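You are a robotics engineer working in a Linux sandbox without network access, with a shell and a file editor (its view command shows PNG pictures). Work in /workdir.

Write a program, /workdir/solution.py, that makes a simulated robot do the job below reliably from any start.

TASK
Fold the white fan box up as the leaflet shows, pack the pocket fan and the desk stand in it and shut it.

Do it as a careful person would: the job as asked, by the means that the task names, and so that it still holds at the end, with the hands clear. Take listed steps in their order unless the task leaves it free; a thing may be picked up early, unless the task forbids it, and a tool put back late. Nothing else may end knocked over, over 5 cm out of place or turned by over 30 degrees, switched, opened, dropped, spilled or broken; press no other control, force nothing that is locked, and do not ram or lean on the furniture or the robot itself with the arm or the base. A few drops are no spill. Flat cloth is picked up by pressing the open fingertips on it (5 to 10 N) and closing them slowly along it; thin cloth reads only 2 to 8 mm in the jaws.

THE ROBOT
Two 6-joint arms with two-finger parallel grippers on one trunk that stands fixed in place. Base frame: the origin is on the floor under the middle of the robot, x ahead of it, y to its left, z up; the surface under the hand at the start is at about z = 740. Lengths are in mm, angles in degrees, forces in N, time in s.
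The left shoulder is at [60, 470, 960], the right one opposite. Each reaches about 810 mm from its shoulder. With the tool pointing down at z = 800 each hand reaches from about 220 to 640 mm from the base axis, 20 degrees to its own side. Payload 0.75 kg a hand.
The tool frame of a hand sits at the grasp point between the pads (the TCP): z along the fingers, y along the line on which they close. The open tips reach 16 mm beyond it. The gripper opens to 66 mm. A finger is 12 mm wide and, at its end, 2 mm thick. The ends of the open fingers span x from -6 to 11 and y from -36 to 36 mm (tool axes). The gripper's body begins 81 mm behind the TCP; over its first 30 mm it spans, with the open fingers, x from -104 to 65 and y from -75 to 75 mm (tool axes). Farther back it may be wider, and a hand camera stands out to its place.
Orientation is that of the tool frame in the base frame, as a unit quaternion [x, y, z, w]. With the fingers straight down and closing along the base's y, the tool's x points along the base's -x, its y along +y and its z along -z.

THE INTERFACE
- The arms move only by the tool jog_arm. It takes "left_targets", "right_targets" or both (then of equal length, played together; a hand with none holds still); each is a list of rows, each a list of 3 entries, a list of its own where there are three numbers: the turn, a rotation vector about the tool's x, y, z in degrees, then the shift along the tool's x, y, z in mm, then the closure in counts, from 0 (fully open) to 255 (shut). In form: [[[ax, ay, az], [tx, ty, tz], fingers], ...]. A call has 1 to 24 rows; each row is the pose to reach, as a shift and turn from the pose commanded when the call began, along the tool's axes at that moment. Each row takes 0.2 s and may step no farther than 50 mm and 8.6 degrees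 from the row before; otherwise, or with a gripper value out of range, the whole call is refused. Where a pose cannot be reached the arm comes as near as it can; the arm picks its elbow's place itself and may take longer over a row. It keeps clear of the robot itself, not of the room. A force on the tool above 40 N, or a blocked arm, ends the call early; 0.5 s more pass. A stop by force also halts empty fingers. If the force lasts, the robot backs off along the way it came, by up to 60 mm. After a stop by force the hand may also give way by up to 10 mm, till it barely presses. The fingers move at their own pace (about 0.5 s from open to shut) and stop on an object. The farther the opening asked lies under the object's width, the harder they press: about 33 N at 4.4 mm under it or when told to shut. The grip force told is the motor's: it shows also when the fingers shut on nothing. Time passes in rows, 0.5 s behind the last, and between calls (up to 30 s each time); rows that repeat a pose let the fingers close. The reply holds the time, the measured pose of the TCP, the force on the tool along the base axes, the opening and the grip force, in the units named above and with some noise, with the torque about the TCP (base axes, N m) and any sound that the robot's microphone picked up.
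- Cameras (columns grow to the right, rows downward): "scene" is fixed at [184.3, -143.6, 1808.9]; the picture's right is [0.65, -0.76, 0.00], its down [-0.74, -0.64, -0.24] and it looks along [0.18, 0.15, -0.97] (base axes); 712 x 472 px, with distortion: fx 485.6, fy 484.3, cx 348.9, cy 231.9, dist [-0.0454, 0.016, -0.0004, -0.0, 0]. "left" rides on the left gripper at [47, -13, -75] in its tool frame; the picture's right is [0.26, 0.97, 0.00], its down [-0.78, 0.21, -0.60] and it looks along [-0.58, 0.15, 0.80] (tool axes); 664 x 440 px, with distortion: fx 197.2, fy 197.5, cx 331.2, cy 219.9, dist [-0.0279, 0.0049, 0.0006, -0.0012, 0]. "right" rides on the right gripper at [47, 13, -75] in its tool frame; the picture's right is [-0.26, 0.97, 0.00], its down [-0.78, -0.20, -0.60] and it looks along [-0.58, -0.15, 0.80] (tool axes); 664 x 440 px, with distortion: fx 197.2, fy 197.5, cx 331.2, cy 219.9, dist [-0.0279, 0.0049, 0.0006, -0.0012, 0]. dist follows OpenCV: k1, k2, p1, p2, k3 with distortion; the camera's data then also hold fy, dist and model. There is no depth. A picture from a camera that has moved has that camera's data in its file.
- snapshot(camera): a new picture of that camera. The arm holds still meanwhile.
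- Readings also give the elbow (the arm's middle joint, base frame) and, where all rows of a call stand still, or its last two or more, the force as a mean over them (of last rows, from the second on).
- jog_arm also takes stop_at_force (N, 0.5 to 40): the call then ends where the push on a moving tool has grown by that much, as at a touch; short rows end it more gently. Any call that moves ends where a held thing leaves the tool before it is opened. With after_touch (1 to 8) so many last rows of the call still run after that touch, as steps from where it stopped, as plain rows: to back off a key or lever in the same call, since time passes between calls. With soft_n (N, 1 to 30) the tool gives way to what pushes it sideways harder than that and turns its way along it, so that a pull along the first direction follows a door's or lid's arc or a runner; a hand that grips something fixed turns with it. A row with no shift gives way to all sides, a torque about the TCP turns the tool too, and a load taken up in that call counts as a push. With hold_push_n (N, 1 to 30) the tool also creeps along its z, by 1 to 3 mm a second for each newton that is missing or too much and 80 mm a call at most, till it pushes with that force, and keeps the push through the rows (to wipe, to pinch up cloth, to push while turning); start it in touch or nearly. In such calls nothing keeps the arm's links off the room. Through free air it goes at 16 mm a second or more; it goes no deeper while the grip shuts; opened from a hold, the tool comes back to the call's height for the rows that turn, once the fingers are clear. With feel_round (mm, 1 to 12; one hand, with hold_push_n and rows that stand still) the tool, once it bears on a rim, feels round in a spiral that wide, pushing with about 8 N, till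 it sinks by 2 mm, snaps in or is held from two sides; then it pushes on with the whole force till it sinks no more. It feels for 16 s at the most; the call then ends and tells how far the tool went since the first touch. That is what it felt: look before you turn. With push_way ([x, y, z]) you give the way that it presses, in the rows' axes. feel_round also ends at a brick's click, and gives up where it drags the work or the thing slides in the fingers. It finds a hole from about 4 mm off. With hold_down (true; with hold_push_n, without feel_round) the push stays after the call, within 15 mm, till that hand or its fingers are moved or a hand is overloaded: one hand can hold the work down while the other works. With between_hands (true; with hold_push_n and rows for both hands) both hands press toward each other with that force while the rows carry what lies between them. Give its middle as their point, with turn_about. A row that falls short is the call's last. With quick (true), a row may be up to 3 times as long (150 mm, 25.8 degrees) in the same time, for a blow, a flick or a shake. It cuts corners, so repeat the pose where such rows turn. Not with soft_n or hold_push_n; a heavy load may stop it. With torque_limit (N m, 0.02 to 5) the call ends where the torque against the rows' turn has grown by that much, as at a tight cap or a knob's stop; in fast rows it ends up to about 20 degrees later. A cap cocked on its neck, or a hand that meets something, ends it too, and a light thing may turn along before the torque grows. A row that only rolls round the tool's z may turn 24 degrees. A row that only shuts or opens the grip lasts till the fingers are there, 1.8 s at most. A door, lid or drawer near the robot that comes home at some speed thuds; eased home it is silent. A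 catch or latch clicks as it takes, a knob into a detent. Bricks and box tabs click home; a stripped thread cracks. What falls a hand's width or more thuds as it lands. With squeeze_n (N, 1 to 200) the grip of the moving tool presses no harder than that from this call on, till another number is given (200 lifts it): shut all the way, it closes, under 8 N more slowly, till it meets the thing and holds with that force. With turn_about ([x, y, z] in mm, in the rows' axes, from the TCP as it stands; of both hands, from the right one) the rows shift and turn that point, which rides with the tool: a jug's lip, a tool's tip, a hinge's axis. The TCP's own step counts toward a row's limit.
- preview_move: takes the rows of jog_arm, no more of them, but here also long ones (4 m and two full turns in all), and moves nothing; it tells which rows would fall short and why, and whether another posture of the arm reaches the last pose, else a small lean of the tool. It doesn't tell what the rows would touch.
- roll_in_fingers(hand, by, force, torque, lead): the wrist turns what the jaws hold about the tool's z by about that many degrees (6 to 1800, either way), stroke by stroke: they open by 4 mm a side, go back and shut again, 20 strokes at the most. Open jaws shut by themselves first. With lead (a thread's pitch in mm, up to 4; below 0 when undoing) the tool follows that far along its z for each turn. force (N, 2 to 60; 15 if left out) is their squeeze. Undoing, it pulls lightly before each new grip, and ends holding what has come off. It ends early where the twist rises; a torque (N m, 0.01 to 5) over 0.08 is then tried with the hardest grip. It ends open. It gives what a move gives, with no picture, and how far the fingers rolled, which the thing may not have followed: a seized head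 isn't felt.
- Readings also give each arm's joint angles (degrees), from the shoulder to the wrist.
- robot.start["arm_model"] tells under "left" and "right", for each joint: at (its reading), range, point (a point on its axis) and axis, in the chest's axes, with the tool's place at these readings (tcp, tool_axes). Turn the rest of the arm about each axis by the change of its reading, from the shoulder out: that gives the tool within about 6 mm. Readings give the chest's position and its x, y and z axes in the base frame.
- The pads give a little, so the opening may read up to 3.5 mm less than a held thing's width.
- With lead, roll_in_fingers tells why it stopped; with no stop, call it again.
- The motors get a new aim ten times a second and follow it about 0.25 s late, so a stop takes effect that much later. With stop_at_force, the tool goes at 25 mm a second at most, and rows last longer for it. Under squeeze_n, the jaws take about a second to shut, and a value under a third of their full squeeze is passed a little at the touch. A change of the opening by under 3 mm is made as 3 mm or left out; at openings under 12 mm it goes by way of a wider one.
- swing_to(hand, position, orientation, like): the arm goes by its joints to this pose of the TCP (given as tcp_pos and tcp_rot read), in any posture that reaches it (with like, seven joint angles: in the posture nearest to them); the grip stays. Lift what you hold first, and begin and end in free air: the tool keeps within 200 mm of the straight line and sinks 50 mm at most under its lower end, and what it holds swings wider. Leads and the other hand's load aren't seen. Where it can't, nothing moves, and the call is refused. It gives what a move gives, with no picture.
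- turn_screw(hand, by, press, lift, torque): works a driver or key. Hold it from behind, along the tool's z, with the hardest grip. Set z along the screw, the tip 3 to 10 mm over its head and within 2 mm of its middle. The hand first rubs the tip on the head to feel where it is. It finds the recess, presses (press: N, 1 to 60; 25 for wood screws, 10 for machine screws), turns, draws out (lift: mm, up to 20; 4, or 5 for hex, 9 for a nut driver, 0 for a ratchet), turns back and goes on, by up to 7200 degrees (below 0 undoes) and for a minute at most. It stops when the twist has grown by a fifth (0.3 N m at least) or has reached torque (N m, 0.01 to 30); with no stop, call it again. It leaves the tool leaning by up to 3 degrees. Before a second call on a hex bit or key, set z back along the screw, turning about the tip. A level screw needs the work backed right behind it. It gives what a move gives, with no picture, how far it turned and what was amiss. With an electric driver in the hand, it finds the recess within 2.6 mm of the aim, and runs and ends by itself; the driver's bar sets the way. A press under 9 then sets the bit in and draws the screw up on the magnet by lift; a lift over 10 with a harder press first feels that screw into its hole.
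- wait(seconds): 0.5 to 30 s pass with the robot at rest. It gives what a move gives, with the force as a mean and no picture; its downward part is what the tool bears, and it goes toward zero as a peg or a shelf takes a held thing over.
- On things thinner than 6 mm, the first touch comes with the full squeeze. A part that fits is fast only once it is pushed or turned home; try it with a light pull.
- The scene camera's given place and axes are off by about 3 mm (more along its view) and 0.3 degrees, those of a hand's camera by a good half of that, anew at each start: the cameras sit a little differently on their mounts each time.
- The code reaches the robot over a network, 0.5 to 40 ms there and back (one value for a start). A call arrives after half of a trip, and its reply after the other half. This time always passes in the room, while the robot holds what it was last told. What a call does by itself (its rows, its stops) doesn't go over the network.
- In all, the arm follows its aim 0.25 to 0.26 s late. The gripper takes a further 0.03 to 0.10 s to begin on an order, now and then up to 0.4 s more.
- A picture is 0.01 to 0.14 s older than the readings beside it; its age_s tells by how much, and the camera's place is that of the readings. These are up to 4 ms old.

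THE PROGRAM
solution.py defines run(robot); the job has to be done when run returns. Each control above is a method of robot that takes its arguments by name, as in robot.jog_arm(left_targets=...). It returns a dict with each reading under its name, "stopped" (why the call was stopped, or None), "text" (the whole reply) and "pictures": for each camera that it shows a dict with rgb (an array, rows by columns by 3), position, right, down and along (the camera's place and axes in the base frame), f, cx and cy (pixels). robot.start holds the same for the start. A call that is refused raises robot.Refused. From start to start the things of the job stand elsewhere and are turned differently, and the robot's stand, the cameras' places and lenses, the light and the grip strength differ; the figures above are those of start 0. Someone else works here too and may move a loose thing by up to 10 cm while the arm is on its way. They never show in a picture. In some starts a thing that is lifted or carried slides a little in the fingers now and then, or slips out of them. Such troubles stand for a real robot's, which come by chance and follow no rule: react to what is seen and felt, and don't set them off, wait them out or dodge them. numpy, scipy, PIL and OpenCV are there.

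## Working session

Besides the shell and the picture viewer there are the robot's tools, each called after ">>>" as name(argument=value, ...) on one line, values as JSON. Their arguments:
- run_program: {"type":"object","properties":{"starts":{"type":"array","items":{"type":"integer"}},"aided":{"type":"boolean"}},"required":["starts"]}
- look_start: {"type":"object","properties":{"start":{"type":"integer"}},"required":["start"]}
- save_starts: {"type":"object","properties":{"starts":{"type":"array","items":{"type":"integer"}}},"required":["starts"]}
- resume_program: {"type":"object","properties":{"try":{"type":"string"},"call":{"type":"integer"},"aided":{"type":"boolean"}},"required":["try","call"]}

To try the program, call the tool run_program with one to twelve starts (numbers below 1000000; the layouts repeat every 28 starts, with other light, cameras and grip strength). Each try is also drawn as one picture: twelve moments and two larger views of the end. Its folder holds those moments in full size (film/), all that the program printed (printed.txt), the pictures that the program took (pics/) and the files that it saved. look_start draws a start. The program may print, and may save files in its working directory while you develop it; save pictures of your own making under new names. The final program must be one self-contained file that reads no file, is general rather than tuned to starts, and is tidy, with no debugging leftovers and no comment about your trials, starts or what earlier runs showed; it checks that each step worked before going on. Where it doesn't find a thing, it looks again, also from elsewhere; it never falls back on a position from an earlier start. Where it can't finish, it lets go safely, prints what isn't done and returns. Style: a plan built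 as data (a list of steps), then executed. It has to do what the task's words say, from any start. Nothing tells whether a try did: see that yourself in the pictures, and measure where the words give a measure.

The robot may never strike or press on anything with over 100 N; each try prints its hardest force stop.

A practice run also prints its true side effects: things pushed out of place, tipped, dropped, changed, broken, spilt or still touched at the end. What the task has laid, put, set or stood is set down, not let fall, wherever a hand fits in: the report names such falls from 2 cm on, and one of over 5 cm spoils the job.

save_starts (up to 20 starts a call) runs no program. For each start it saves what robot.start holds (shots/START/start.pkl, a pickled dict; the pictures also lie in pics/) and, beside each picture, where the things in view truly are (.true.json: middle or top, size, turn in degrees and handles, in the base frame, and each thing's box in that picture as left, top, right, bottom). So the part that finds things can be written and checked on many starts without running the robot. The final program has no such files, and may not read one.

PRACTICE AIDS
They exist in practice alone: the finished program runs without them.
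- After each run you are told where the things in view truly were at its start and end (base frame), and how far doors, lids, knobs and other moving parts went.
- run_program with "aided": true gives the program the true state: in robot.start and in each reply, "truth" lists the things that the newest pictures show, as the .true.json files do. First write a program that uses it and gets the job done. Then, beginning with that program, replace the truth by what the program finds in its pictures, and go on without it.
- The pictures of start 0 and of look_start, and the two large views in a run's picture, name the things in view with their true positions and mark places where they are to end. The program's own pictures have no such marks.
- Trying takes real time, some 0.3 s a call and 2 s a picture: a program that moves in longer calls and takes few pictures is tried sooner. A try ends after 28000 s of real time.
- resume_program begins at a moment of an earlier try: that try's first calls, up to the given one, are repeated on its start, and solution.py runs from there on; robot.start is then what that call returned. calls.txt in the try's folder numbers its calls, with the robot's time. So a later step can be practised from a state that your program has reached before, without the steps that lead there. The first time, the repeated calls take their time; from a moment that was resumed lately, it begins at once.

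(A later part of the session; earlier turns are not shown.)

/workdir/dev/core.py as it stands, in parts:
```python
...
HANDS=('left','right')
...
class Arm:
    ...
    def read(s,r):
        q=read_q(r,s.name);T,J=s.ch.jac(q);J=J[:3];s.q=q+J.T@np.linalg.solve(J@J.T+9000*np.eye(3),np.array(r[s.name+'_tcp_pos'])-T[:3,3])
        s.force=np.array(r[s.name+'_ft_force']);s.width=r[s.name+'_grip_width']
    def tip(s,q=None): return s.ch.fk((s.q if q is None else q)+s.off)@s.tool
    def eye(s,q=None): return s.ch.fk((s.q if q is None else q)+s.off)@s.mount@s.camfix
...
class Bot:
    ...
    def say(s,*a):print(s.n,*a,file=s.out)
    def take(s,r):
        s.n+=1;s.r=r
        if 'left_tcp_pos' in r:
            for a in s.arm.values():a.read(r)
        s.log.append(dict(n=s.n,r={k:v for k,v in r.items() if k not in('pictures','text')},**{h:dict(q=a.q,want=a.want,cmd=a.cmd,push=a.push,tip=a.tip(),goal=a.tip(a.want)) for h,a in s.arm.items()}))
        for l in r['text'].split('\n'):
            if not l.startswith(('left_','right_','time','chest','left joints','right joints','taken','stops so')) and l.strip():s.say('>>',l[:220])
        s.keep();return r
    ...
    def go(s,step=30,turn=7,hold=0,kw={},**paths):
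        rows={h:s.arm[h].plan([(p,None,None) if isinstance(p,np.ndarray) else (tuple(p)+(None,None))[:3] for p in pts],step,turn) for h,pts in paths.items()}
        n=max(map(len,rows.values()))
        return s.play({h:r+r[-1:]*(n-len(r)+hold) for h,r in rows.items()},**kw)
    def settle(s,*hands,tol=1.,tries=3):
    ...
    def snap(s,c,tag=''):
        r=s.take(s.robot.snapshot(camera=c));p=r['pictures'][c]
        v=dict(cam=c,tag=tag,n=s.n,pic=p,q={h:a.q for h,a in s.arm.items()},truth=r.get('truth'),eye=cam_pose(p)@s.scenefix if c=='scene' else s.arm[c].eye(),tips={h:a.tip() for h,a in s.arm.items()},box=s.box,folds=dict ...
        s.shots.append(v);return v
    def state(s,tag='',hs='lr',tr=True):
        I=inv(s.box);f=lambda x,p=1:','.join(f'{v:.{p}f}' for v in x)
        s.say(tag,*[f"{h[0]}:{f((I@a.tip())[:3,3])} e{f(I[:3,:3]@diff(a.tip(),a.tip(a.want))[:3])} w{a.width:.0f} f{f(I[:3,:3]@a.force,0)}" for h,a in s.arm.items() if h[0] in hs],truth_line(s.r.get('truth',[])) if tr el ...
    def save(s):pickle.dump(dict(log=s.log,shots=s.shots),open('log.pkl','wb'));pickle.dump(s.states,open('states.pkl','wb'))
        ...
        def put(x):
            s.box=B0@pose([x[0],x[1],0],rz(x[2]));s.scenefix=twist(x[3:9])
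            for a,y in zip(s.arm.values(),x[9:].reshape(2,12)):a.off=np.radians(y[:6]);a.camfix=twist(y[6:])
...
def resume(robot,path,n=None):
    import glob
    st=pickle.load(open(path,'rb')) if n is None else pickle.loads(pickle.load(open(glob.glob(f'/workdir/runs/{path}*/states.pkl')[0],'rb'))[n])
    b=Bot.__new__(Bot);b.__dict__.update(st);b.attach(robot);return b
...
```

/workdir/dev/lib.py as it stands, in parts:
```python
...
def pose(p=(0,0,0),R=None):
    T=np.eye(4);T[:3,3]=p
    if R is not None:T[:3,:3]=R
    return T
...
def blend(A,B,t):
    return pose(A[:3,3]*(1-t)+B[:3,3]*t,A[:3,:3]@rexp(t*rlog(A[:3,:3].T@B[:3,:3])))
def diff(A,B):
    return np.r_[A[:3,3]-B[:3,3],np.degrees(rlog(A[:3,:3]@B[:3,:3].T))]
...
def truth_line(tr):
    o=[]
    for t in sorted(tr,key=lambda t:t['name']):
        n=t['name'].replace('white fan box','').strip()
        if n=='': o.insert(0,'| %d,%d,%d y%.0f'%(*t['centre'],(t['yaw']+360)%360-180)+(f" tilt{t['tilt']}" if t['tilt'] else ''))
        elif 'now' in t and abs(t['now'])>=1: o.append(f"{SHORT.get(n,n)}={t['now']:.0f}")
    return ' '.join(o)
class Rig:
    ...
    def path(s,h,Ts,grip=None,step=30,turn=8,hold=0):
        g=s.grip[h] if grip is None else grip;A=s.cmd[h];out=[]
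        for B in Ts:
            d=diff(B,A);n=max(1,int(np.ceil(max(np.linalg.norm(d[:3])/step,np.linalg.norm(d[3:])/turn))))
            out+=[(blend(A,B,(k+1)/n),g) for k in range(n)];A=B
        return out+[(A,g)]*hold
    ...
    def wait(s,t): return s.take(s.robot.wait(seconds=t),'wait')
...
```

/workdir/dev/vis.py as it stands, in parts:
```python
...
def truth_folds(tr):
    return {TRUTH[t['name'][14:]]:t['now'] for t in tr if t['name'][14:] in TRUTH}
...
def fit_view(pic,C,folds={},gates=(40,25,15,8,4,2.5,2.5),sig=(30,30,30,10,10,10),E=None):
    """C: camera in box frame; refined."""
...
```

View /tmp/m.png

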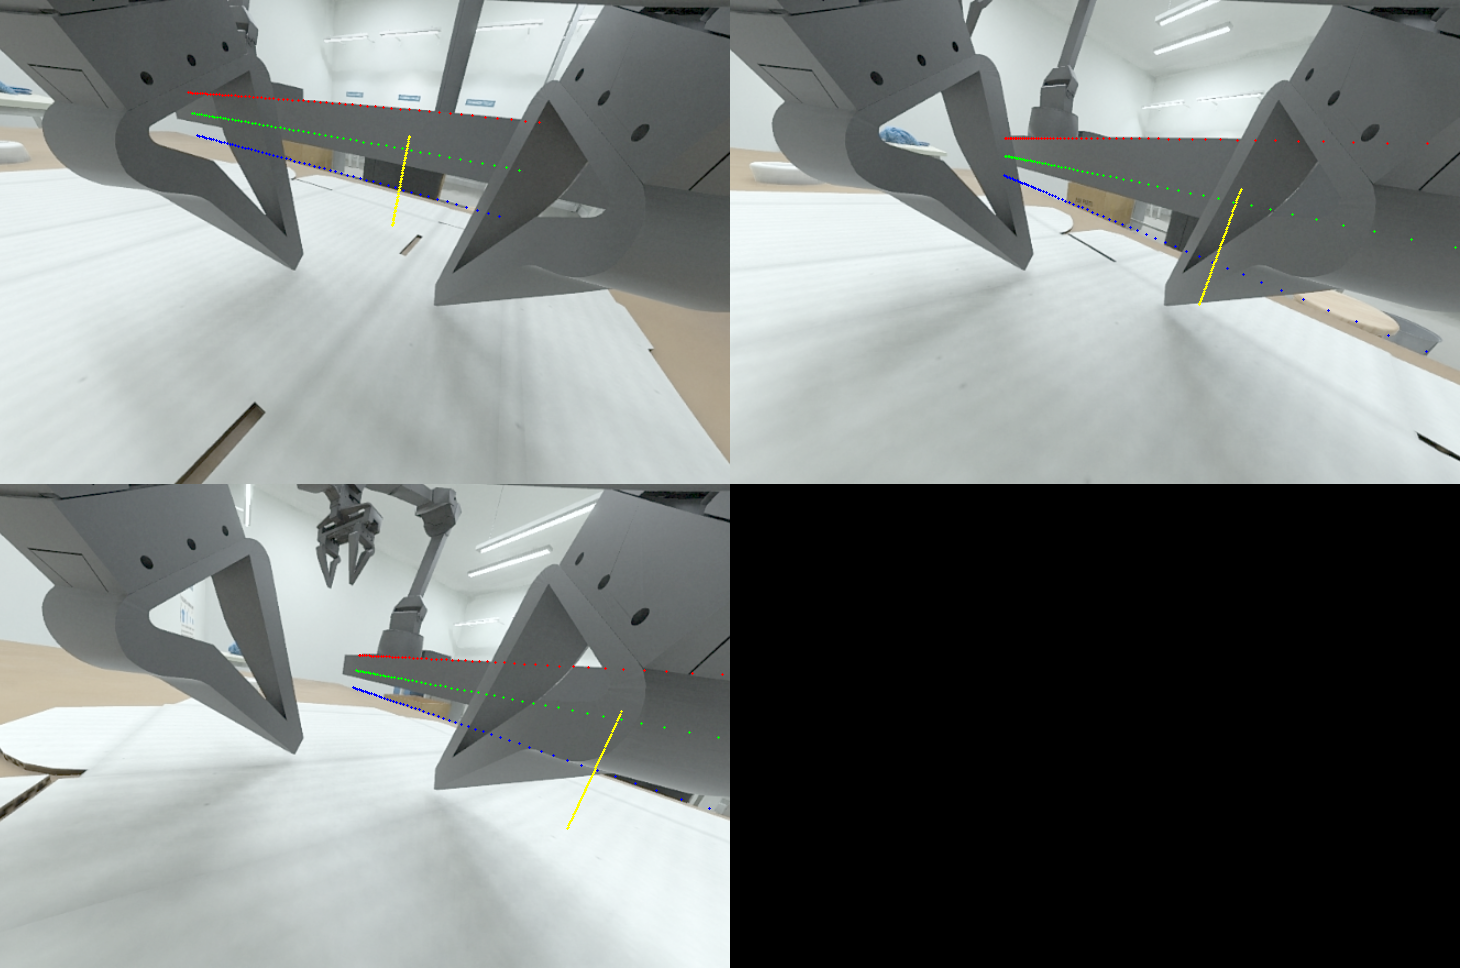

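```bash
cd /workdir
cat > dev/ops.py <<'E'
from core import *
OTHER={'left':'right','right':'left'};SIGN={'left':1,'right':-1}
def hand(facing,lean=0,tilt=0): return rz(facing)@rx(tilt)@ry(-lean)@DOWN
def finger(p,R,side=0,w=66):
    return pose(np.array(p,float)-R[:,1]*side*w/2+R[:,0]*6*np.clip(R[2,0]*8,-1,1),R)
def flat(x,y,yaw,z=740): return pose([x,y,z],rz(yaw))
def yaw_of(T): return np.degrees(np.arctan2(T[1,0],T[0,0]))
def sc(a): return np.sin(np.radians(a)),np.cos(np.radians(a))
def locate(b,views):
    obs=[]
    for v in views:
        if v['truth']:b.folds.update(truth_folds(v['truth']))
    for v in views:
        C,n,rms,H=fit_view(v['pic'],inv(b.box)@v['eye'],b.folds)
        if n>40 and rms<.6:
            k=3 if v['cam']=='scene' else 1
            cov=np.linalg.inv(H)*1.5**2+np.diag([.6*k,.6*k,.6*k,.12,.12,.12])**2;obs.append((v,C,np.linalg.cholesky(np.linalg.inv(cov)).T))
    B0=b.box;put=lambda x:B0@flat(*x,0)
    f=least_squares(lambda x:np.concatenate([x/50]+[W@diff(inv(put(x)@C)@v['eye'],np.eye(4)) for v,C,W in obs]),np.zeros(3),loss='soft_l1',f_scale=2)
    b.box=put(f.x);t=[v['truth'] for v in views if v['truth']]
    b.say('locate',len(obs),len(views),f.x,'res',np.linalg.norm(f.fun[3:].reshape(-1,6),axis=1),'box',b.box[:2,3],round(yaw_of(b.box),1),truth_line(t[-1]) if t else '')
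def up(b,h,z=110):
    T=b.arm[h].tip(b.arm[h].want).copy();T[2,3]=max(T[2,3],740+z);return T
def standby(b,h,z=120): return b.box@pose([0,SIGN[h]*170,z],hand(-90*SIGN[h],10))
def look(b):
    b.go(step=40,**{h:[up(b,h),(standby(b,h),66)] for h in HANDS})
    locate(b,[b.snap(c) for c in('scene','left','right')])
def hold(b,h,u=0,v=None,lean=30,force=18,w=66,z=2.8):
    v=-SIGN[h]*-25 if v is None else v
    P=lambda z:b.box@finger([u,v,z],hand(-90*SIGN[h],lean))
    b.go(**{h:[(P(90),w),P(30)]})
    b.go(step=8,**{h:[P(z+6),P(z),(None,None,[0,0,-force/2]),(None,None,[0,0,-force])]});b.state('hold',h[0],0)
def release(b,h,z=110):
    b.go(step=12,**{h:[(None,None,[0,0,0]),up(b,h,25),up(b,h,z)]})
def drag(b,h,goal):
    hold(b,h,0,0,force=16);a=b.arm[h];T=a.tip(a.want);G=goal@inv(b.box)@T
    d=G[:3,3]-T[:3,3];F=5*d/max(np.linalg.norm(d),10)+[0,0,-16]
    b.go(step=10,turn=3,**{h:[(None,None,F),G,(None,None,[0,0,-16])]},hold=1);b.state('dragged',h[0])
    b.box=goal;release(b,h)
def crease_frame(b,u,v,heading): return b.box@flat(u,v,heading,0)
def pinch_up(b,h,F,way,lean,length,along=0,roll=36):
    """way: +-1, the hand faces along +-y of the crease frame F (x outward along the flat panel)."""
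    R=lambda t:ry(t)@hand(90*way,lean)
    P=lambda t,x,z,w:F@finger([x,along,z],R(t),way,w)
    x0=min(length+5.5-66,-5)
    b.go(**{h:[(P(2.5,x0,80,66),66),P(2.5,x0,25,66)]});b.go(step=8,**{h:[P(2.5,x0,10,66)]});b.settle(h)
    b.go(step=3,**{h:[P(2.5,x0,2.8,66),(None,None,[0,0,-8]),(None,None,[0,0,-16])]});b.state('down',h[0],0)
    b.go(hold=4,kw=dict(squeeze_n=10),**{h:[(None,length-1)]});w=b.arm[h].width;b.state('shut',h[0]);x=x0+(66-w)/2
    b.go(turn=4,**{h:[P(t,x,2.8,w) for t in np.linspace(0,-roll,5)]});b.state('rolled',h[0])
    b.take(b.robot.wait(seconds=3));b.state('held',h[0])
    b.go(step=6,turn=5,**{h:[P(t,x,2.8,w) for t in(-roll*.75,-roll/2)]+[(None,None,[0,0,0])]});b.state('back',h[0])
    b.go(step=4,kw=dict(squeeze_n=200),**{h:[(P(-roll/2,x-2,6,66),66)]*3+[P(-roll/2,x-2,25,66),P(0,x0,70,66)]});b.state('free',h[0])
def fold_over(b,h,F,way,lean,length,peak,start=15,along=0,ramp=10,force=2.5,dwell=3,depth=14):
    R=ry(ramp)@hand(90*way,lean);P=lambda x,z:F@finger([x,along,z],R,-way);sl,cl=sc(ramp+5)
    def at(a,f=1):
        s,c=sc(a)
        if a<85-ramp:
            x,z=length*c+1.4*s,1.4+length*s-1.4*c;d=min(depth,(z-2)/cl);x,z=x-d*sl,z-d*cl
        else:x,z=(length-depth)*c+1.4*s,1.4+(length-depth)*s-1.4*c
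        side=np.interp(a,[40,65],[3,0])
        return (P(x,z),None,F[:3,:3]@[-f*(force*s+side),0,f*force*c*np.interp(a,[30,60],[.3,1])])
    b.go(**{h:[(P(length+10,70),66),P(length+10,20)]});b.go(step=6,**{h:[P(length+10,2.5)]})
    b.go(step=5,**{h:[P(length,2.5)]+[at(a) for a in np.arange(start,60,6)]});b.state('60',h[0])
    b.go(step=8,**{h:[at(a) for a in np.linspace(60,peak,12)]},hold=1);b.state('peak',h[0])
    if dwell:b.take(b.robot.wait(seconds=dwell));b.state('held',h[0])
    b.go(step=14,**{h:[at(a,0) for a in np.linspace(peak,75,7)]+[P(22,length-depth),P(22,length+30)]});b.state('free',h[0])
def fold_ear(b,h,su,sv,w_end,lean=20,z=20,dwell=3):
    R=hand(-90*sv,lean);outer=su*sv
    def P(a_in,along,a_out,z=z):
        w=a_in-a_out;return (b.box@finger([su*(126.5-a_out),sv*(60.7+along),z],R,outer,w),w)
    b.go(**{h:[P(-18,35,-20,90),P(-18,35,-20,60)]});b.go(step=12,**{h:[P(-18,35,-20)]});b.state('ear0',h[0])
    b.go(step=6,**{h:[P(-8,35,-10),P(15,35,-9),P(32,28,-9),P(40,12,-9)]});b.state('ear1',h[0])
    b.go(step=6,**{h:[P(40,-5,-9),P(35,-20,-8),P(28,-30,-6)]});b.state('ear2',h[0])
    b.go(step=4,hold=3,**{h:[P(w_end-2,-32,-2)]});b.state('ear3',h[0])
    if dwell:b.take(b.robot.wait(seconds=dwell))
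    b.go(step=8,**{h:[P(28,-30,-8),P(36,-15,-9),P(38,5,-9),P(38,20,-9),P(38,20,-9,90)]});b.state('ear4',h[0])
E
cat > solution.py <<'E'
import sys; sys.path.insert(0,'/workdir/dev')
from ops import *
def run(robot):
    b=resume(robot,'/workdir/runs/007_start21/state29.pkl')
    try: exp(b)
    finally: b.save()
def exp(b):
    look(b)
    drag(b,'left',flat(335,30,-10));look(b)
    pinch_up(b,'left',crease_frame(b,126.5,0,0),-1,15,53.2,along=15);look(b)
    hold(b,'right',-40)
    fold_over(b,'left',crease_frame(b,126.5,0,0),-1,25,53.2,155,along=15)
    b.go(left=[up(b,'left'),standby(b,'left')]);b.snap('left')
    fold_ear(b,'left',1,1,20)
    b.go(left=[up(b,'left'),standby(b,'left')]);b.snap('left');release(b,'right');look(b)
E
```

```text
(no output)
```

>>> resume_program(try="007_start21", call=29, aided=true)

```text
start 21: the program crashed; ended at 86 s after 27 calls; force stops 0; side effects: fan box is still touched; picture: runs/018_start21/film.png
truly, at the start (base frame, mm): white fan box middle [393.0, 94.0, 741.0], turned -178.0 degrees; pocket fan middle [329.0, 394.0, 751.0], turned 43.0 degrees; white fan box inside top [393.0, 93.0, 743.0], turned -178.0 degrees; desk stand middle [471.0, -259.0, 748.0], turned -125.0 degrees; white fan box inner wall middle [388.0, 244.0, 741.0], turned to -0.0 degrees (shut 90.0, open 0.0); white fan box wall top middle [389.0, 215.0, 741.0], turned to -0.0 degrees (shut 90.0, open 0.0); white fan box front wall middle [390.0, 185.0, 741.0], turned to -0.0 degrees (shut 90.0, open 0.0); white fan box left front ear middle [543.0, 189.0, 741.0], turned to -0.0 degrees (shut 90.0, open 0.0); white fan box right back ear middle [243.0, -1.0, 741.0], turned to 0.0 degrees (shut 90.0, open 0.0);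 white fan box right lid wing middle [258.0, -90.0, 741.0], turned to 0.0 degrees (shut 90.0, open 0.0); white fan box back wall middle [396.0, 4.0, 741.0], turned to -0.0 degrees (shut 90.0, open 0.0); white fan box right side middle [240.0, 89.0, 741.0], turned to 0.0 degrees (shut 90.0, open 0.0); white fan box lid middle [399.0, -82.0, 741.0], turned to -0.0 degrees (shut 90.0, open 0.0); white fan box left side middle [546.0, 99.0, 741.0], turned to 0.0 degrees (shut 90.0, open 0.0); white fan box lid flap middle [402.0, -163.0, 741.0], turned to -0.0 degrees (shut 90.0, open 0.0); white fan box right front ear middle [237.0, 179.0, 741.0], turned to -0.0 degrees (shut 90.0, open 0.0)
truly, at the end (base frame, mm): white fan box middle [352.0, 36.0, 741.0], turned 177.0 degrees; pocket fan middle [329.0, 394.0, 751.0], turned 43.0 degrees; white fan box inside top [352.0, 34.0, 743.0], turned 177.0 degrees; desk stand middle [471.0, -259.0, 748.0], turned -125.0 degrees; white fan box left side middle [505.0, 28.0, 745.0], turned to 6.7 degrees (shut 90.0, open 0.0); white fan box back wall middle [348.0, -55.0, 741.0], turned to 0.0 degrees (shut 90.0, open 0.0); white fan box left front ear middle [509.0, 118.0, 745.0], turned to 0.0 degrees (shut 90.0, open 0.0); white fan box left back ear middle [500.0, -61.0, 745.0], turned to 0.1 degrees (shut 90.0, open 0.0); white fan box right side middle [199.0, 43.0, 742.0], turned to 0.0 degrees (shut 90.0, open 0.0); white fan box front wall middle [356.0, 126.0, 742.0], turned to 0.0 degrees (shut 90.0, open 0.0); white fan box right back ear middle [195.0, -47.0, 742.0], turned to 0.0 degrees (shut 90.0, open 0.0); white fan box wall top middle [358.0, 156.0, 742.0], turned to 0.0 degrees (shut 90.0, open 0.0);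 white fan box lid middle [344.0, -140.0, 742.0], turned to -0.0 degrees (shut 90.0, open 0.0); white fan box right front ear middle [203.0, 133.0, 742.0], turned to 0.0 degrees (shut 90.0, open 0.0); white fan box inner wall middle [359.0, 185.0, 742.0], turned to 0.0 degrees (shut 90.0, open 0.0); white fan box right lid wing middle [202.0, -137.0, 742.0], turned to 0.0 degrees (shut 90.0, open 0.0)
truly, parts that move: white fan box inner wall turns from 90 (shut) to 0 (open) degrees: -0 at the start, -0 to -0 on the way, 0 at the end; white fan box wall top turns from 90 (shut) to 0 (open) degrees: -0 at the start, -0 to -0 on the way, 0 at the end; white fan box front wall turns from 90 (shut) to 0 (open) degrees: -0 at the start, -0 to 0.1 on the way, 0 at the end; white fan box left front ear turns from 90 (shut) to 0 (open) degrees: -0 at the start, -0 to -0 on the way, 0 at the end; white fan box right back ear turns from 90 (shut) to 0 (open) degrees: 0 at the start, 0 to 0 on the way, 0 at the end; white fan box right lid wing turns from 90 (shut) to 0 (open) degrees: 0 at the start, 0 to 0 on the way, 0 at the end; white fan box back wall turns from 90 (shut) to 0 (open) degrees: -0 at the start, -0 to -0 on the way, 0 at the end; white fan box right side turns from 90 (shut) to 0 (open) degrees: 0 at the start, 0 to 0 on the way, 0 at the end
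Traceback (most recent call last):
  File "solution.py", line 5, in run
    try: exp(b)
         ~~~^^^
  File "solution.py", line 12, in exp
    fold_over(b,'left',crease_frame(b,126.5,0,0),-1,25,53.2,155,along=15)
    ~~~~~~~~~^^^^^^^^^^^^^^^^^^^^^^^^^^^^^^^^^^^^^^^^^^^^^^^^^^^^^^^^^^^^
  File "/workdir/dev/ops.py", line 62, in fold_over
    b.go(**{h:[(P(length+10,70),66),P(length+10,20)]});b.go(step=6,**{h:[P(length+10,2.5)]})
                                                       ~~~~^^^^^^^^^^^^^^^^^^^^^^^^^^^^^^^^^
  File "/workdir/dev/core.py", line 78, in go
    rows={h:s.arm[h].plan([(p,None,None) if isinstance(p,np.ndarray) else (tuple(p)+(None,None))[:3] for p in pts],step,turn) for h,pts in paths.items()}
            ~~~~~~~~~~~~~^^^^^^^^^^^^^^^^^^^^^^^^^^^^^^^^^^^^^^^^^^^^^^^^^^^^^^^^^^^^^^^^^^^^^^^^^^^^^^^^^^^^^^^^^^^^^^^^^^^^
  File "/workdir/dev/core.py", line 35, in plan
    q1=s.solve(blend(A,B,k),q);dq=np.degrees(q1-q);way=np.clip(way+dq/.06,-1,1);q=q1
  File "/workdir/dev/core.py", line 20, in solve
    if e>1 or q[2]<np.radians(14) or (q<s.ch.lim[:,0]+.04).any() or (q>s.ch.lim[:,1]-.04).any():raise Unreachable(f'{s.name} {T[:3,3]} q={np.degrees(q)} e={e:.1f}')
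                                                                                                ^^^^^^^^^^^^^^^^^^^^^^^^^^^^^^^^^^^^^^^^^^^^^^^^^^^^^^^^^^^^^^^^^^^^
core.Unreachable: left [508.8  39.1 762.4] q=[ 35.7  68.2  33.2  26.9  73.5 -61.3] e=0.0
```

```bash
/workdir/dev/o 3 -6
```

```text
runs/018_start21
33 locate 3 3 [ 0.1 -0.2 -0. ] res [0.7 2.  1.7] box [392.5  95.7] 2.2 | 393,94,741 y2
35 hold l:1.0,-4.5,6.0 e1.0,0.7,0.2 w66 f-3,5,24 
36 dragged l:-35.7,-53.2,6.2 e25.4,15.4,0.4 w66 f1,11,23 | 362,45,741 y-3
41 locate 3 3 [13.9 10.   7. ] res [1.4 1.6 1.3] box [350.4  37.4] -3.0 | 351,36,742 y-3
44 down l:152.4,9.8,2.1 e0.2,0.6,-0.8 w65 f7,-6,21 
45 shut l:152.2,10.0,2.2 e0.0,0.7,-0.7 w60 f9,-5,22 | 353,36,741 y-3
46 rolled l:142.9,10.8,19.8 e-2.6,1.6,-1.8 w52 f6,-7,10 | 352,36,741 y-3 Fs=7
47 held l:142.6,10.7,19.9 e-3.0,1.5,-1.7 w52 f5,-6,9 | 352,37,741 y-3 Fs=7
48 back l:150.8,8.3,13.3 e0.5,-0.9,-0.2 w53 f-8,6,2 | 354,35,742 y-3 Fs=7
49 free l:151.6,8.2,71.5 e-0.6,-1.0,-0.1 w66 f-14,10,1 | 352,35,742 y-3 Fs=7
53 locate 3 3 [ 0.5 -1.   0.5] res [3.  3.5 1.8] box [350.9  36.4] -2.5 | 352,35,742 y-3
55 hold r:-40.1,-18.8,6.2 e-0.1,1.0,0.4 w66 f-3,-8,29 
```

```bash
cd /workdir; python3 - <<'E'
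s=open('dev/ops.py').read()
a=s.index('def drag(');e=s.index('def crease_frame')
s=s[:a]+'''def drag(b,h,goal,force=9):
    hold(b,h,0,0,force=force);a=b.arm[h];T=a.tip(a.want);T0=a.tip();G=goal@inv(b.box)@T;extra=np.zeros(3)
    for k in range(3):
        e=diff(goal@inv(b.box)@T0,a.tip())[[0,1,5]]
        if np.hypot(*e[:2])<4 and abs(e[2])<1.5:break
        if k:extra+=e
        F=np.r_[.7*force*e[:2]/max(np.hypot(*e[:2]),10),-force]
        b.go(step=12,turn=3,**{h:[(None,None,F),pose(G[:3,3]+[*extra[:2],0],rz(extra[2])@G[:3,:3])]},hold=1);b.state('dragged',h[0])
    M=a.tip()@inv(T0)@b.box;b.box=flat(M[0,3],M[1,3],yaw_of(M))
    a.want=a.q.copy();a.way[:]=0;b.go(**{h:[(None,None,[0,0,-force])]});release(b,h)
'''+s[e:]
s=s.replace("kw=dict(squeeze_n=10),**{h:[(None,length-1)]}","kw=dict(squeeze_n=6),**{h:[(None,length-1)]}")
s=s.replace("""    b.go(turn=4,**{h:[P(t,x,2.8,w) for t in np.linspace(0,-roll,5)]});b.state('rolled',h[0])
""","""    for t in(-8,-16,-24,-30,-36):
        r=b.go(turn=4,**{h:[(P(t,x,2.8,w),None,F[:3,:3]@[-2,0,-16])]});b.state('rolled',h[0]);b.say(r[h+'_grip_width'],r[h+'_gripper_force'])
""")
s=s.replace("side=np.interp(a,[40,65],[3,0])","side=np.interp(a,[35,65],[7,0])")
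s=s.replace("force=18,w=66","force=15,w=66")
open('dev/ops.py','w').write(s)
E
cat > solution.py <<'E'
import sys; sys.path.insert(0,'/workdir/dev')
from ops import *
def run(robot):
    b=resume(robot,'/workdir/runs/007_start21/state29.pkl')
    try: exp(b)
    finally: b.save()
def exp(b):
    look(b)
    drag(b,'left',flat(325,65,-3));look(b)
    pinch_up(b,'left',crease_frame(b,126.5,0,0),-1,0,53.2,along=45);look(b)
    hold(b,'right',-30)
    fold_over(b,'left',crease_frame(b,126.5,0,0),-1,30,53.2,155,along=35,ramp=6,start=8)
    b.go(left=[up(b,'left'),standby(b,'left')]);b.snap('left')
    fold_ear(b,'left',1,1,20)
    b.go(left=[up(b,'left'),standby(b,'left')]);b.snap('left');release(b,'right');look(b)
E
```

```text
(no output)
```

>>> resume_program(try="007_start21", call=29, aided=true)

```text
start 21: the program ran to its end; ended at 132 s after 57 calls; force stops 0; side effects: none; picture: runs/019_start21/film.png
truly, at the start (base frame, mm): white fan box middle [393.0, 94.0, 741.0], turned -178.0 degrees; pocket fan middle [329.0, 394.0, 751.0], turned 43.0 degrees; white fan box inside top [393.0, 93.0, 743.0], turned -178.0 degrees; desk stand middle [471.0, -259.0, 748.0], turned -125.0 degrees; white fan box inner wall middle [388.0, 244.0, 741.0], turned to -0.0 degrees (shut 90.0, open 0.0); white fan box wall top middle [389.0, 215.0, 741.0], turned to -0.0 degrees (shut 90.0, open 0.0); white fan box front wall middle [390.0, 185.0, 741.0], turned to -0.0 degrees (shut 90.0, open 0.0); white fan box left front ear middle [543.0, 189.0, 741.0], turned to -0.0 degrees (shut 90.0, open 0.0); white fan box right back ear middle [243.0, -1.0, 741.0], turned to 0.0 degrees (shut 90.0, open 0.0); white fan box right lid wing middle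 [258.0, -90.0, 741.0], turned to 0.0 degrees (shut 90.0, open 0.0); white fan box back wall middle [396.0, 4.0, 741.0], turned to -0.0 degrees (shut 90.0, open 0.0); white fan box right side middle [240.0, 89.0, 741.0], turned to 0.0 degrees (shut 90.0, open 0.0); white fan box lid middle [399.0, -82.0, 741.0], turned to -0.0 degrees (shut 90.0, open 0.0); white fan box left side middle [546.0, 99.0, 741.0], turned to 0.0 degrees (shut 90.0, open 0.0); white fan box lid flap middle [402.0, -163.0, 741.0], turned to -0.0 degrees (shut 90.0, open 0.0); white fan box right front ear middle [237.0, 179.0, 741.0], turned to -0.0 degrees (shut 90.0, open 0.0)
truly, at the end (base frame, mm): white fan box middle [340.0, 63.0, 742.0], turned -179.0 degrees; pocket fan middle [329.0, 394.0, 751.0], turned 43.0 degrees; white fan box inside top [341.0, 62.0, 743.0], turned -179.0 degrees; desk stand middle [471.0, -259.0, 748.0], turned -125.0 degrees; white fan box lid middle [345.0, -113.0, 742.0], turned to 0.0 degrees (shut 90.0, open 0.0); white fan box inner wall middle [337.0, 213.0, 742.0], turned to -0.0 degrees (shut 90.0, open 0.0); white fan box wall top middle [337.0, 184.0, 742.0], turned to -0.0 degrees (shut 90.0, open 0.0); white fan box front wall middle [338.0, 154.0, 742.0], turned to 0.0 degrees (shut 90.0, open 0.0); white fan box lid flap middle [347.0, -194.0, 741.0], turned to 0.0 degrees (shut 90.0, open 0.0); white fan box back wall middle [343.0, -27.0, 742.0], turned to -0.0 degrees (shut 90.0, open 0.0); white fan box right lid wing middle [204.0, -119.0, 742.0], turned to 0.0 degrees (shut 90.0, open 0.0); white fan box left lid wing middle [487.0, -112.0, 742.0], turned to 0.0 degrees (shut 90.0, open 0.0); white fan box right front ear middle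 [185.0, 149.0, 742.0], turned to 0.0 degrees (shut 90.0, open 0.0); white fan box left front ear middle [491.0, 157.0, 742.0], turned to 0.0 degrees (shut 90.0, open 0.0); white fan box right back ear middle [190.0, -31.0, 742.0], turned to 0.0 degrees (shut 90.0, open 0.0); white fan box left back ear middle [496.0, -23.0, 742.0], turned to 0.0 degrees (shut 90.0, open 0.0)
truly, parts that move: white fan box inner wall turns from 90 (shut) to 0 (open) degrees: -0 at the start, -0 to -0 on the way, -0 at the end; white fan box wall top turns from 90 (shut) to 0 (open) degrees: -0 at the start, -0 to -0 on the way, -0 at the end; white fan box front wall turns from 90 (shut) to 0 (open) degrees: -0 at the start, -0 to -0 on the way, 0 at the end; white fan box left front ear turns from 90 (shut) to 0 (open) degrees: -0 at the start, -0 to -0 on the way, 0 at the end; white fan box right back ear turns from 90 (shut) to 0 (open) degrees: 0 at the start, 0 to 0 on the way, 0 at the end; white fan box right lid wing turns from 90 (shut) to 0 (open) degrees: 0 at the start, 0 to 0 on the way, 0 at the end; white fan box back wall turns from 90 (shut) to 0 (open) degrees: -0 at the start, -0 to -0 on the way, -0 at the end; white fan box right side turns from 90 (shut) to 0 (open) degrees: 0 at the start, 0 to 0 on the way, 0 at the end
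```

```bash
/workdir/dev/o 3 -6
```

```text
runs/019_start21
33 locate 3 3 [ 0.1 -0.2 -0. ] res [0.6 2.  1.5] box [392.5  95.7] 2.2 | 393,94,741 y2
35 hold l:1.9,-5.3,6.3 e1.9,-0.1,0.5 w66 f-1,4,16 
36 dragged l:-67.7,-29.4,6.9 e1.4,3.9,1.1 w66 f7,-3,4 | 337,68,741 y2
37 dragged l:-66.2,-36.5,6.5 e2.4,1.0,0.7 w66 f-6,12,19 | 339,61,741 y2
43 locate 3 3 [12.1  0.2  5. ] res [0.8 1.7 1.4] box [338.2  61.7] 1.9 | 339,61,742 y2
49 down l:152.3,45.9,-0.4 e0.1,0.9,-1.7 w66 f-2,2,20 
50 shut l:152.3,45.9,-0.3 e0.2,0.9,-1.7 w64 f3,-1,20 | 340,61,742 y2
51 rolled l:147.2,46.1,4.9 e-4.7,1.1,-2.4 w54 f7,-7,11 | 340,61,742 y2
51 53.6 0.2
52 rolled l:146.3,46.1,8.7 e-4.6,1.1,-2.9 w53 f6,-6,10 | 340,61,742 y2
52 53.4 0.1
53 rolled l:144.9,45.9,12.7 e-4.6,0.9,-3.2 w53 f7,-7,10 | 340,61,742 y2
53 52.9 0.1
54 rolled l:143.4,45.8,15.7 e-4.5,0.8,-3.1 w52 f7,-8,8 | 340,61,742 y2
54 52.5 0.1
55 rolled l:141.5,45.6,18.2 e-4.5,0.6,-3.5 w52 f7,-8,8 | 340,61,742 y2
55 52.5 0.1
56 held l:141.2,45.6,18.2 e-4.8,0.6,-3.5 w52 f7,-7,8 | 340,61,742 y2
57 back l:147.8,44.0,12.1 e-2.8,-1.0,-0.6 w54 f-7,7,2 | 340,61,742 y1
58 free l:152.2,45.4,69.8 e0.0,0.4,-0.2 w66 f-11,9,1 | 340,61,742 y1
62 locate 3 3 [ 0.9  0.1 -0.2] res [0.8 2.1 1.4] box [339.2  61.8] 1.8 | 340,61,742 y1
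64 hold r:-29.7,-18.9,6.4 e0.3,0.9,0.6 w66 f-6,-10,25 
67 60 l:117.6,26.1,38.3 e-4.7,-3.7,0.9 w66 f9,-7,-4 | 340,62,741 y1
68 peak l:55.3,31.7,23.2 e-3.8,1.9,-2.5 w66 f2,-1,3 | 340,63,741 y1
69 held l:54.8,31.9,22.4 e-4.3,2.1,-3.3 w66 f1,-0,3 | 340,63,741 y1
70 free l:114.1,30.9,88.0 e-1.9,1.1,-1.6 w66 f-0,-0,-6 | 340,63,741 y1
74 ear0 l:144.6,90.0,23.4 e-0.9,-0.0,1.3 w1 f2,-1,2 | 340,63,741 y1
75 ear1 l:110.4,67.9,20.4 e-0.6,0.9,-1.6 w50 f-5,3,2 | 340,63,741 y1
76 ear2 l:115.4,26.7,21.4 e-0.1,1.6,-0.7 w34 f-8,6,3 | 340,63,741 y1
77 ear3 l:118.2,24.9,21.4 e-0.3,1.8,-0.7 w20 f-8,8,2 | 340,63,741 y1
79 ear4 l:111.4,75.2,90.0 e-0.6,0.2,-2.0 w45 f-1,0,-5 | 341,64,741 y1
86 locate 3 3 [0.6 2.7 0. ] res [0.7 1.8 1.6] box [339.7  64.6] 1.8 | 340,63,742 y1
```

```bash
cd /workdir; python3 - <<'E'
s=open('dev/ops.py').read()
a=s.index('def drag(');e=s.index('def crease_frame')
s=s[:a]+'''def drag(b,goal,spots,force=10):
    P={h:(lambda z,h=h:b.box@finger([*spots[h],z],hand(-90*SIGN[h],10))) for h in HANDS}
    b.go(**{h:[(P[h](90),20),P[h](30)] for h in HANDS})
    b.go(step=8,**{h:[P[h](9),P[h](2.8),(None,None,[0,0,-force/2]),(None,None,[0,0,-force])] for h in HANDS});b.state('hold','lr',0)
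    B0=b.box;T0={h:b.arm[h].tip(b.arm[h].want) for h in HANDS};n=int(max(np.linalg.norm(diff(goal@inv(B0)@T,T)[:3]) for T in T0.values())/10)+1
    path={}
    for h,T in T0.items():
        L=[blend(B0,goal,k/n)@inv(B0)@T for k in range(n+1)];path[h]=[]
        for A,B in zip(L,L[1:]):
            d=(B-A)[:2,3];path[h].append((B,None,np.r_[.8*force*d/max(np.linalg.norm(d),2),-force]))
    b.go(step=50,hold=1,**path);b.state('dragged')
    b.go(**{h:[(None,None,[0,0,-force])] for h in HANDS});b.state('eased')
    b.box=goal;b.go(step=12,**{h:[(None,None,[0,0,0]),up(b,h,25),up(b,h)] for h in HANDS});b.state('up')
'''+s[e:]
s=s.replace("kw=dict(squeeze_n=6),**{h:[(None,length-1)]}","kw=dict(squeeze_n=11),**{h:[(None,length-1)]}")
s=s.replace("r=b.go(turn=4,**{h:[(P(t,x,2.8,w),None,F[:3,:3]@[-2,0,-16])]})","r=b.go(turn=4,kw=dict(squeeze_n=6),**{h:[(P(t,x,2.8,w),None,F[:3,:3]@[-2,0,-16])]})")
open('dev/ops.py','w').write(s)
s=open('solution.py').read()
s=s.replace("drag(b,'left',flat(325,65,-3))","drag(b,flat(325,65,-8),dict(left=(0,165),right=(0,-265)))")
open('solution.py','w').write(s)
E
```

```text
(no output)
```

>>> resume_program(try="007_start21", call=29, aided=true)

```text
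start 21: the program ran to its end; ended at 130 s after 53 calls; force stops 0; side effects: none; picture: runs/020_start21/film.png
truly, at the start (base frame, mm): white fan box middle [393.0, 94.0, 741.0], turned -178.0 degrees; pocket fan middle [329.0, 394.0, 751.0], turned 43.0 degrees; white fan box inside top [393.0, 93.0, 743.0], turned -178.0 degrees; desk stand middle [471.0, -259.0, 748.0], turned -125.0 degrees; white fan box inner wall middle [388.0, 244.0, 741.0], turned to -0.0 degrees (shut 90.0, open 0.0); white fan box wall top middle [389.0, 215.0, 741.0], turned to -0.0 degrees (shut 90.0, open 0.0); white fan box front wall middle [390.0, 185.0, 741.0], turned to -0.0 degrees (shut 90.0, open 0.0); white fan box left front ear middle [543.0, 189.0, 741.0], turned to -0.0 degrees (shut 90.0, open 0.0); white fan box right back ear middle [243.0, -1.0, 741.0], turned to 0.0 degrees (shut 90.0, open 0.0); white fan box right lid wing middle [258.0, -90.0, 741.0], turned to 0.0 degrees (shut 90.0, open 0.0); white fan box back wall middle [396.0, 4.0, 741.0], turned to -0.0 degrees (shut 90.0, open 0.0); white fan box right side middle [240.0, 89.0, 741.0], turned to 0.0 degrees (shut 90.0, open 0.0); white fan box lid middle [399.0, -82.0, 741.0], turned to -0.0 degrees (shut 90.0, open 0.0); white fan box left side middle [546.0, 99.0, 741.0], turned to 0.0 degrees (shut 90.0, open 0.0); white fan box lid flap middle [402.0, -163.0, 741.0], turned to -0.0 degrees (shut 90.0, open 0.0); white fan box right front ear middle [237.0, 179.0, 741.0], turned to -0.0 degrees (shut 90.0, open 0.0)
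truly, at the end (base frame, mm): white fan box middle [329.0, 70.0, 742.0], turned 176.0 degrees; pocket fan middle [329.0, 394.0, 751.0], turned 43.0 degrees; white fan box inside top [328.0, 68.0, 743.0], turned 176.0 degrees; desk stand middle [471.0, -259.0, 748.0], turned -125.0 degrees; white fan box lid middle [316.0, -106.0, 742.0], turned to 0.0 degrees (shut 90.0, open 0.0); white fan box inner wall middle [339.0, 219.0, 742.0], turned to 1.2 degrees (shut 90.0, open 0.0); white fan box wall top middle [337.0, 190.0, 742.0], turned to 0.6 degrees (shut 90.0, open 0.0); white fan box front wall middle [335.0, 160.0, 741.0], turned to 0.0 degrees (shut 90.0, open 0.0); white fan box lid flap middle [310.0, -187.0, 742.0], turned to -0.0 degrees (shut 90.0, open 0.0); white fan box back wall middle [322.0, -21.0, 742.0], turned to 0.0 degrees (shut 90.0, open 0.0); white fan box left front ear middle [465.0, 150.0, 768.0], turned to 0.6 degrees (shut 90.0, open 0.0); white fan box right lid wing middle [174.0, -99.0, 742.0], turned to 0.0 degrees (shut 90.0, open 0.0); white fan box left back ear middle [453.0, -29.0, 768.0], turned to -1.1 degrees (shut 90.0, open 0.0); white fan box left lid wing middle [457.0, -119.0, 742.0], turned to 0.0 degrees (shut 90.0, open 0.0); white fan box right back ear middle [169.0, -9.0, 742.0], turned to 1.3 degrees (shut 90.0, open 0.0); white fan box right front ear middle [182.0, 171.0, 742.0], turned to 0.0 degrees (shut 90.0, open 0.0)
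truly, parts that move: white fan box inner wall turns from 90 (shut) to 0 (open) degrees: -0 at the start, -0 to 1.2 on the way, 1.2 at the end; white fan box wall top turns from 90 (shut) to 0 (open) degrees: -0 at the start, -0 to 2.2 on the way, 0.6 at the end; white fan box front wall turns from 90 (shut) to 0 (open) degrees: -0 at the start, -4.3 to -0 on the way, 0 at the end; white fan box left front ear turns from 90 (shut) to 0 (open) degrees: -0 at the start, -12.1 to 10.8 on the way, 0.6 at the end; white fan box right back ear turns from 90 (shut) to 0 (open) degrees: 0 at the start, 0 to 1.4 on the way, 1.3 at the end; white fan box right lid wing turns from 90 (shut) to 0 (open) degrees: 0 at the start, 0 to 0 on the way, 0 at the end; white fan box back wall turns from 90 (shut) to 0 (open) degrees: -0 at the start, -0 to 1.3 on the way, 0 at the end; white fan box right side turns from 90 (shut) to 0 (open) degrees: 0 at the start, 0 to 0.1 on the way, 0.1 at the end
```

```bash
/workdir/dev/o 3 -6
```

```text
runs/020_start21
33 locate 3 3 [-0.4 -0.3  0. ] res [0.7 1.8 0.6] box [392.   95.5] 2.2 | 393,94,741 y2
35 hold l:-0.4,160.6,2.8 e-0.4,1.5,-1.0 w20 f-1,1,18 r:-0.7,-260.1,3.5 e-0.7,-1.0,-0.3 w20 f0,-0,18 
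36 dragged l:-43.4,130.4,3.3 e-3.4,1.8,-0.6 w21 f4,0,3 r:-115.0,-287.9,3.7 e-1.0,-4.9,-0.2 w21 f8,2,8 | 334,64,742 y-7
37 eased l:-43.7,130.2,3.1 e-3.8,1.6,-0.8 w20 f4,-4,4 r:-115.0,-287.8,3.7 e-1.0,-4.9,-0.2 w21 f2,-0,4 | 334,64,742 y-7
38 up l:0.0,158.8,111.5 e0.0,-0.3,1.5 w20 f-0,-0,-5 r:0.4,-258.1,111.7 e0.4,1.0,1.7 w20 f1,-0,-5 | 334,64,742 y-7
42 locate 3 3 [7.7 1.1 1.3] res [0.5 1.3 0.6] box [332.7  65. ] -6.7 | 334,64,742 y-7
45 down l:152.2,45.2,-0.1 e0.1,0.2,-1.5 w66 f-4,4,22 
46 shut l:151.6,45.4,-0.0 e-0.6,0.4,-1.4 w59 f8,-5,25 | 335,65,742 y-7
47 rolled l:150.5,46.2,5.6 e-1.4,1.2,-1.3 w57 f11,-8,12 | 334,65,742 y-7 Fs=11
47 57.1 5.0
48 rolled l:149.2,46.2,9.9 e-1.9,1.2,-1.1 w57 f11,-7,11 | 334,65,742 y-7 Fs=20
48 56.8 3.3
49 rolled l:147.6,46.0,13.6 e-2.1,1.0,-1.3 w56 f9,-7,12 | 334,65,742 y-7 Fs=28
49 56.3 5.0
50 rolled l:146.0,45.6,16.7 e-2.2,0.6,-0.9 w55 f8,-6,12 | 334,65,742 y-7 Fs=35
50 55.4 5.9
51 rolled l:144.4,45.5,19.1 e-2.1,0.5,-1.2 w55 f7,-5,12 | 334,64,742 y-6 Fs=42
51 54.7 4.2
52 held l:144.3,45.5,19.2 e-2.2,0.5,-1.1 w55 f7,-6,11 | 334,64,742 y-6 Fs=42
53 back l:149.9,45.5,10.9 e-0.8,0.5,-1.1 w52 f-6,5,3 | 333,64,742 y-6 Fs=20
54 free l:150.8,43.4,70.1 e-1.4,-1.6,0.1 w66 f-13,10,0 | 331,64,742 y-6 Fs=20
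58 locate 3 3 [-2.3 -0.7  0.7] res [4.6 1.9 1.2] box [330.4  64.6] -6.0 | 331,64,742 y-6
60 hold r:-28.9,-17.6,6.3 e1.1,2.2,0.5 w66 f-3,-8,23 
63 60 l:120.2,29.4,34.0 e-2.0,-0.4,-3.4 w66 f14,-6,-7 | 332,66,741 y-6 Fs=58
64 peak l:69.0,31.6,30.8 e10.0,1.8,5.1 w66 f7,-2,10 | 332,66,741 y-6 Fbe=-6 Ffe=-6 Fs=138
65 held l:68.2,31.8,29.7 e9.2,2.0,4.0 w66 f7,-2,9 | 332,66,741 y-6 Fbe=-12 Ffe=-12 Fs=140
66 free l:115.4,29.5,89.5 e-0.6,-0.3,-0.2 w66 f3,-1,-5 | 332,66,741 y-6 Fbe=-1 Ffe=-1 Fs=80
70 ear0 l:146.0,90.2,22.6 e0.5,0.1,0.5 w2 f2,-0,2 | 332,66,741 y-6 Fbe=-1 Ffe=5 Fs=84
71 ear1 l:135.1,94.7,25.9 e24.1,27.6,3.8 w48 f-2,9,5 | 331,68,743 y-5 tilt1 back=1 front=-4 inner=1 Fbe=-1 Ffe=11 Fs=117 Nbe=1 rim=2
72 ear2 l:125.8,33.5,24.4 e10.3,8.4,2.3 w33 f-6,8,4 | 330,67,741 y-6 inner=1 Fbe=-1 Ffe=-1 Fs=134 Nbe=1
73 ear3 l:126.7,30.1,24.2 e8.2,7.1,2.1 w20 f-7,7,3 | 330,67,741 y-6 inner=1 Fbe=-1 Ffe=-1 Fs=121 Nbe=1
75 ear4 l:113.1,76.2,91.6 e1.1,1.1,-0.5 w48 f0,-0,-6 | 328,70,741 y-4 inner=1 Fbe=-1 Fs=80 Nbe=1
82 locate 3 3 [-2.9  6.3  2.1] res [33.7  2.4  1.7] box [328.2  71.2] -3.9 | 329,70,742 y-4 inner=1 Fbe=-1 Nbe=1
```

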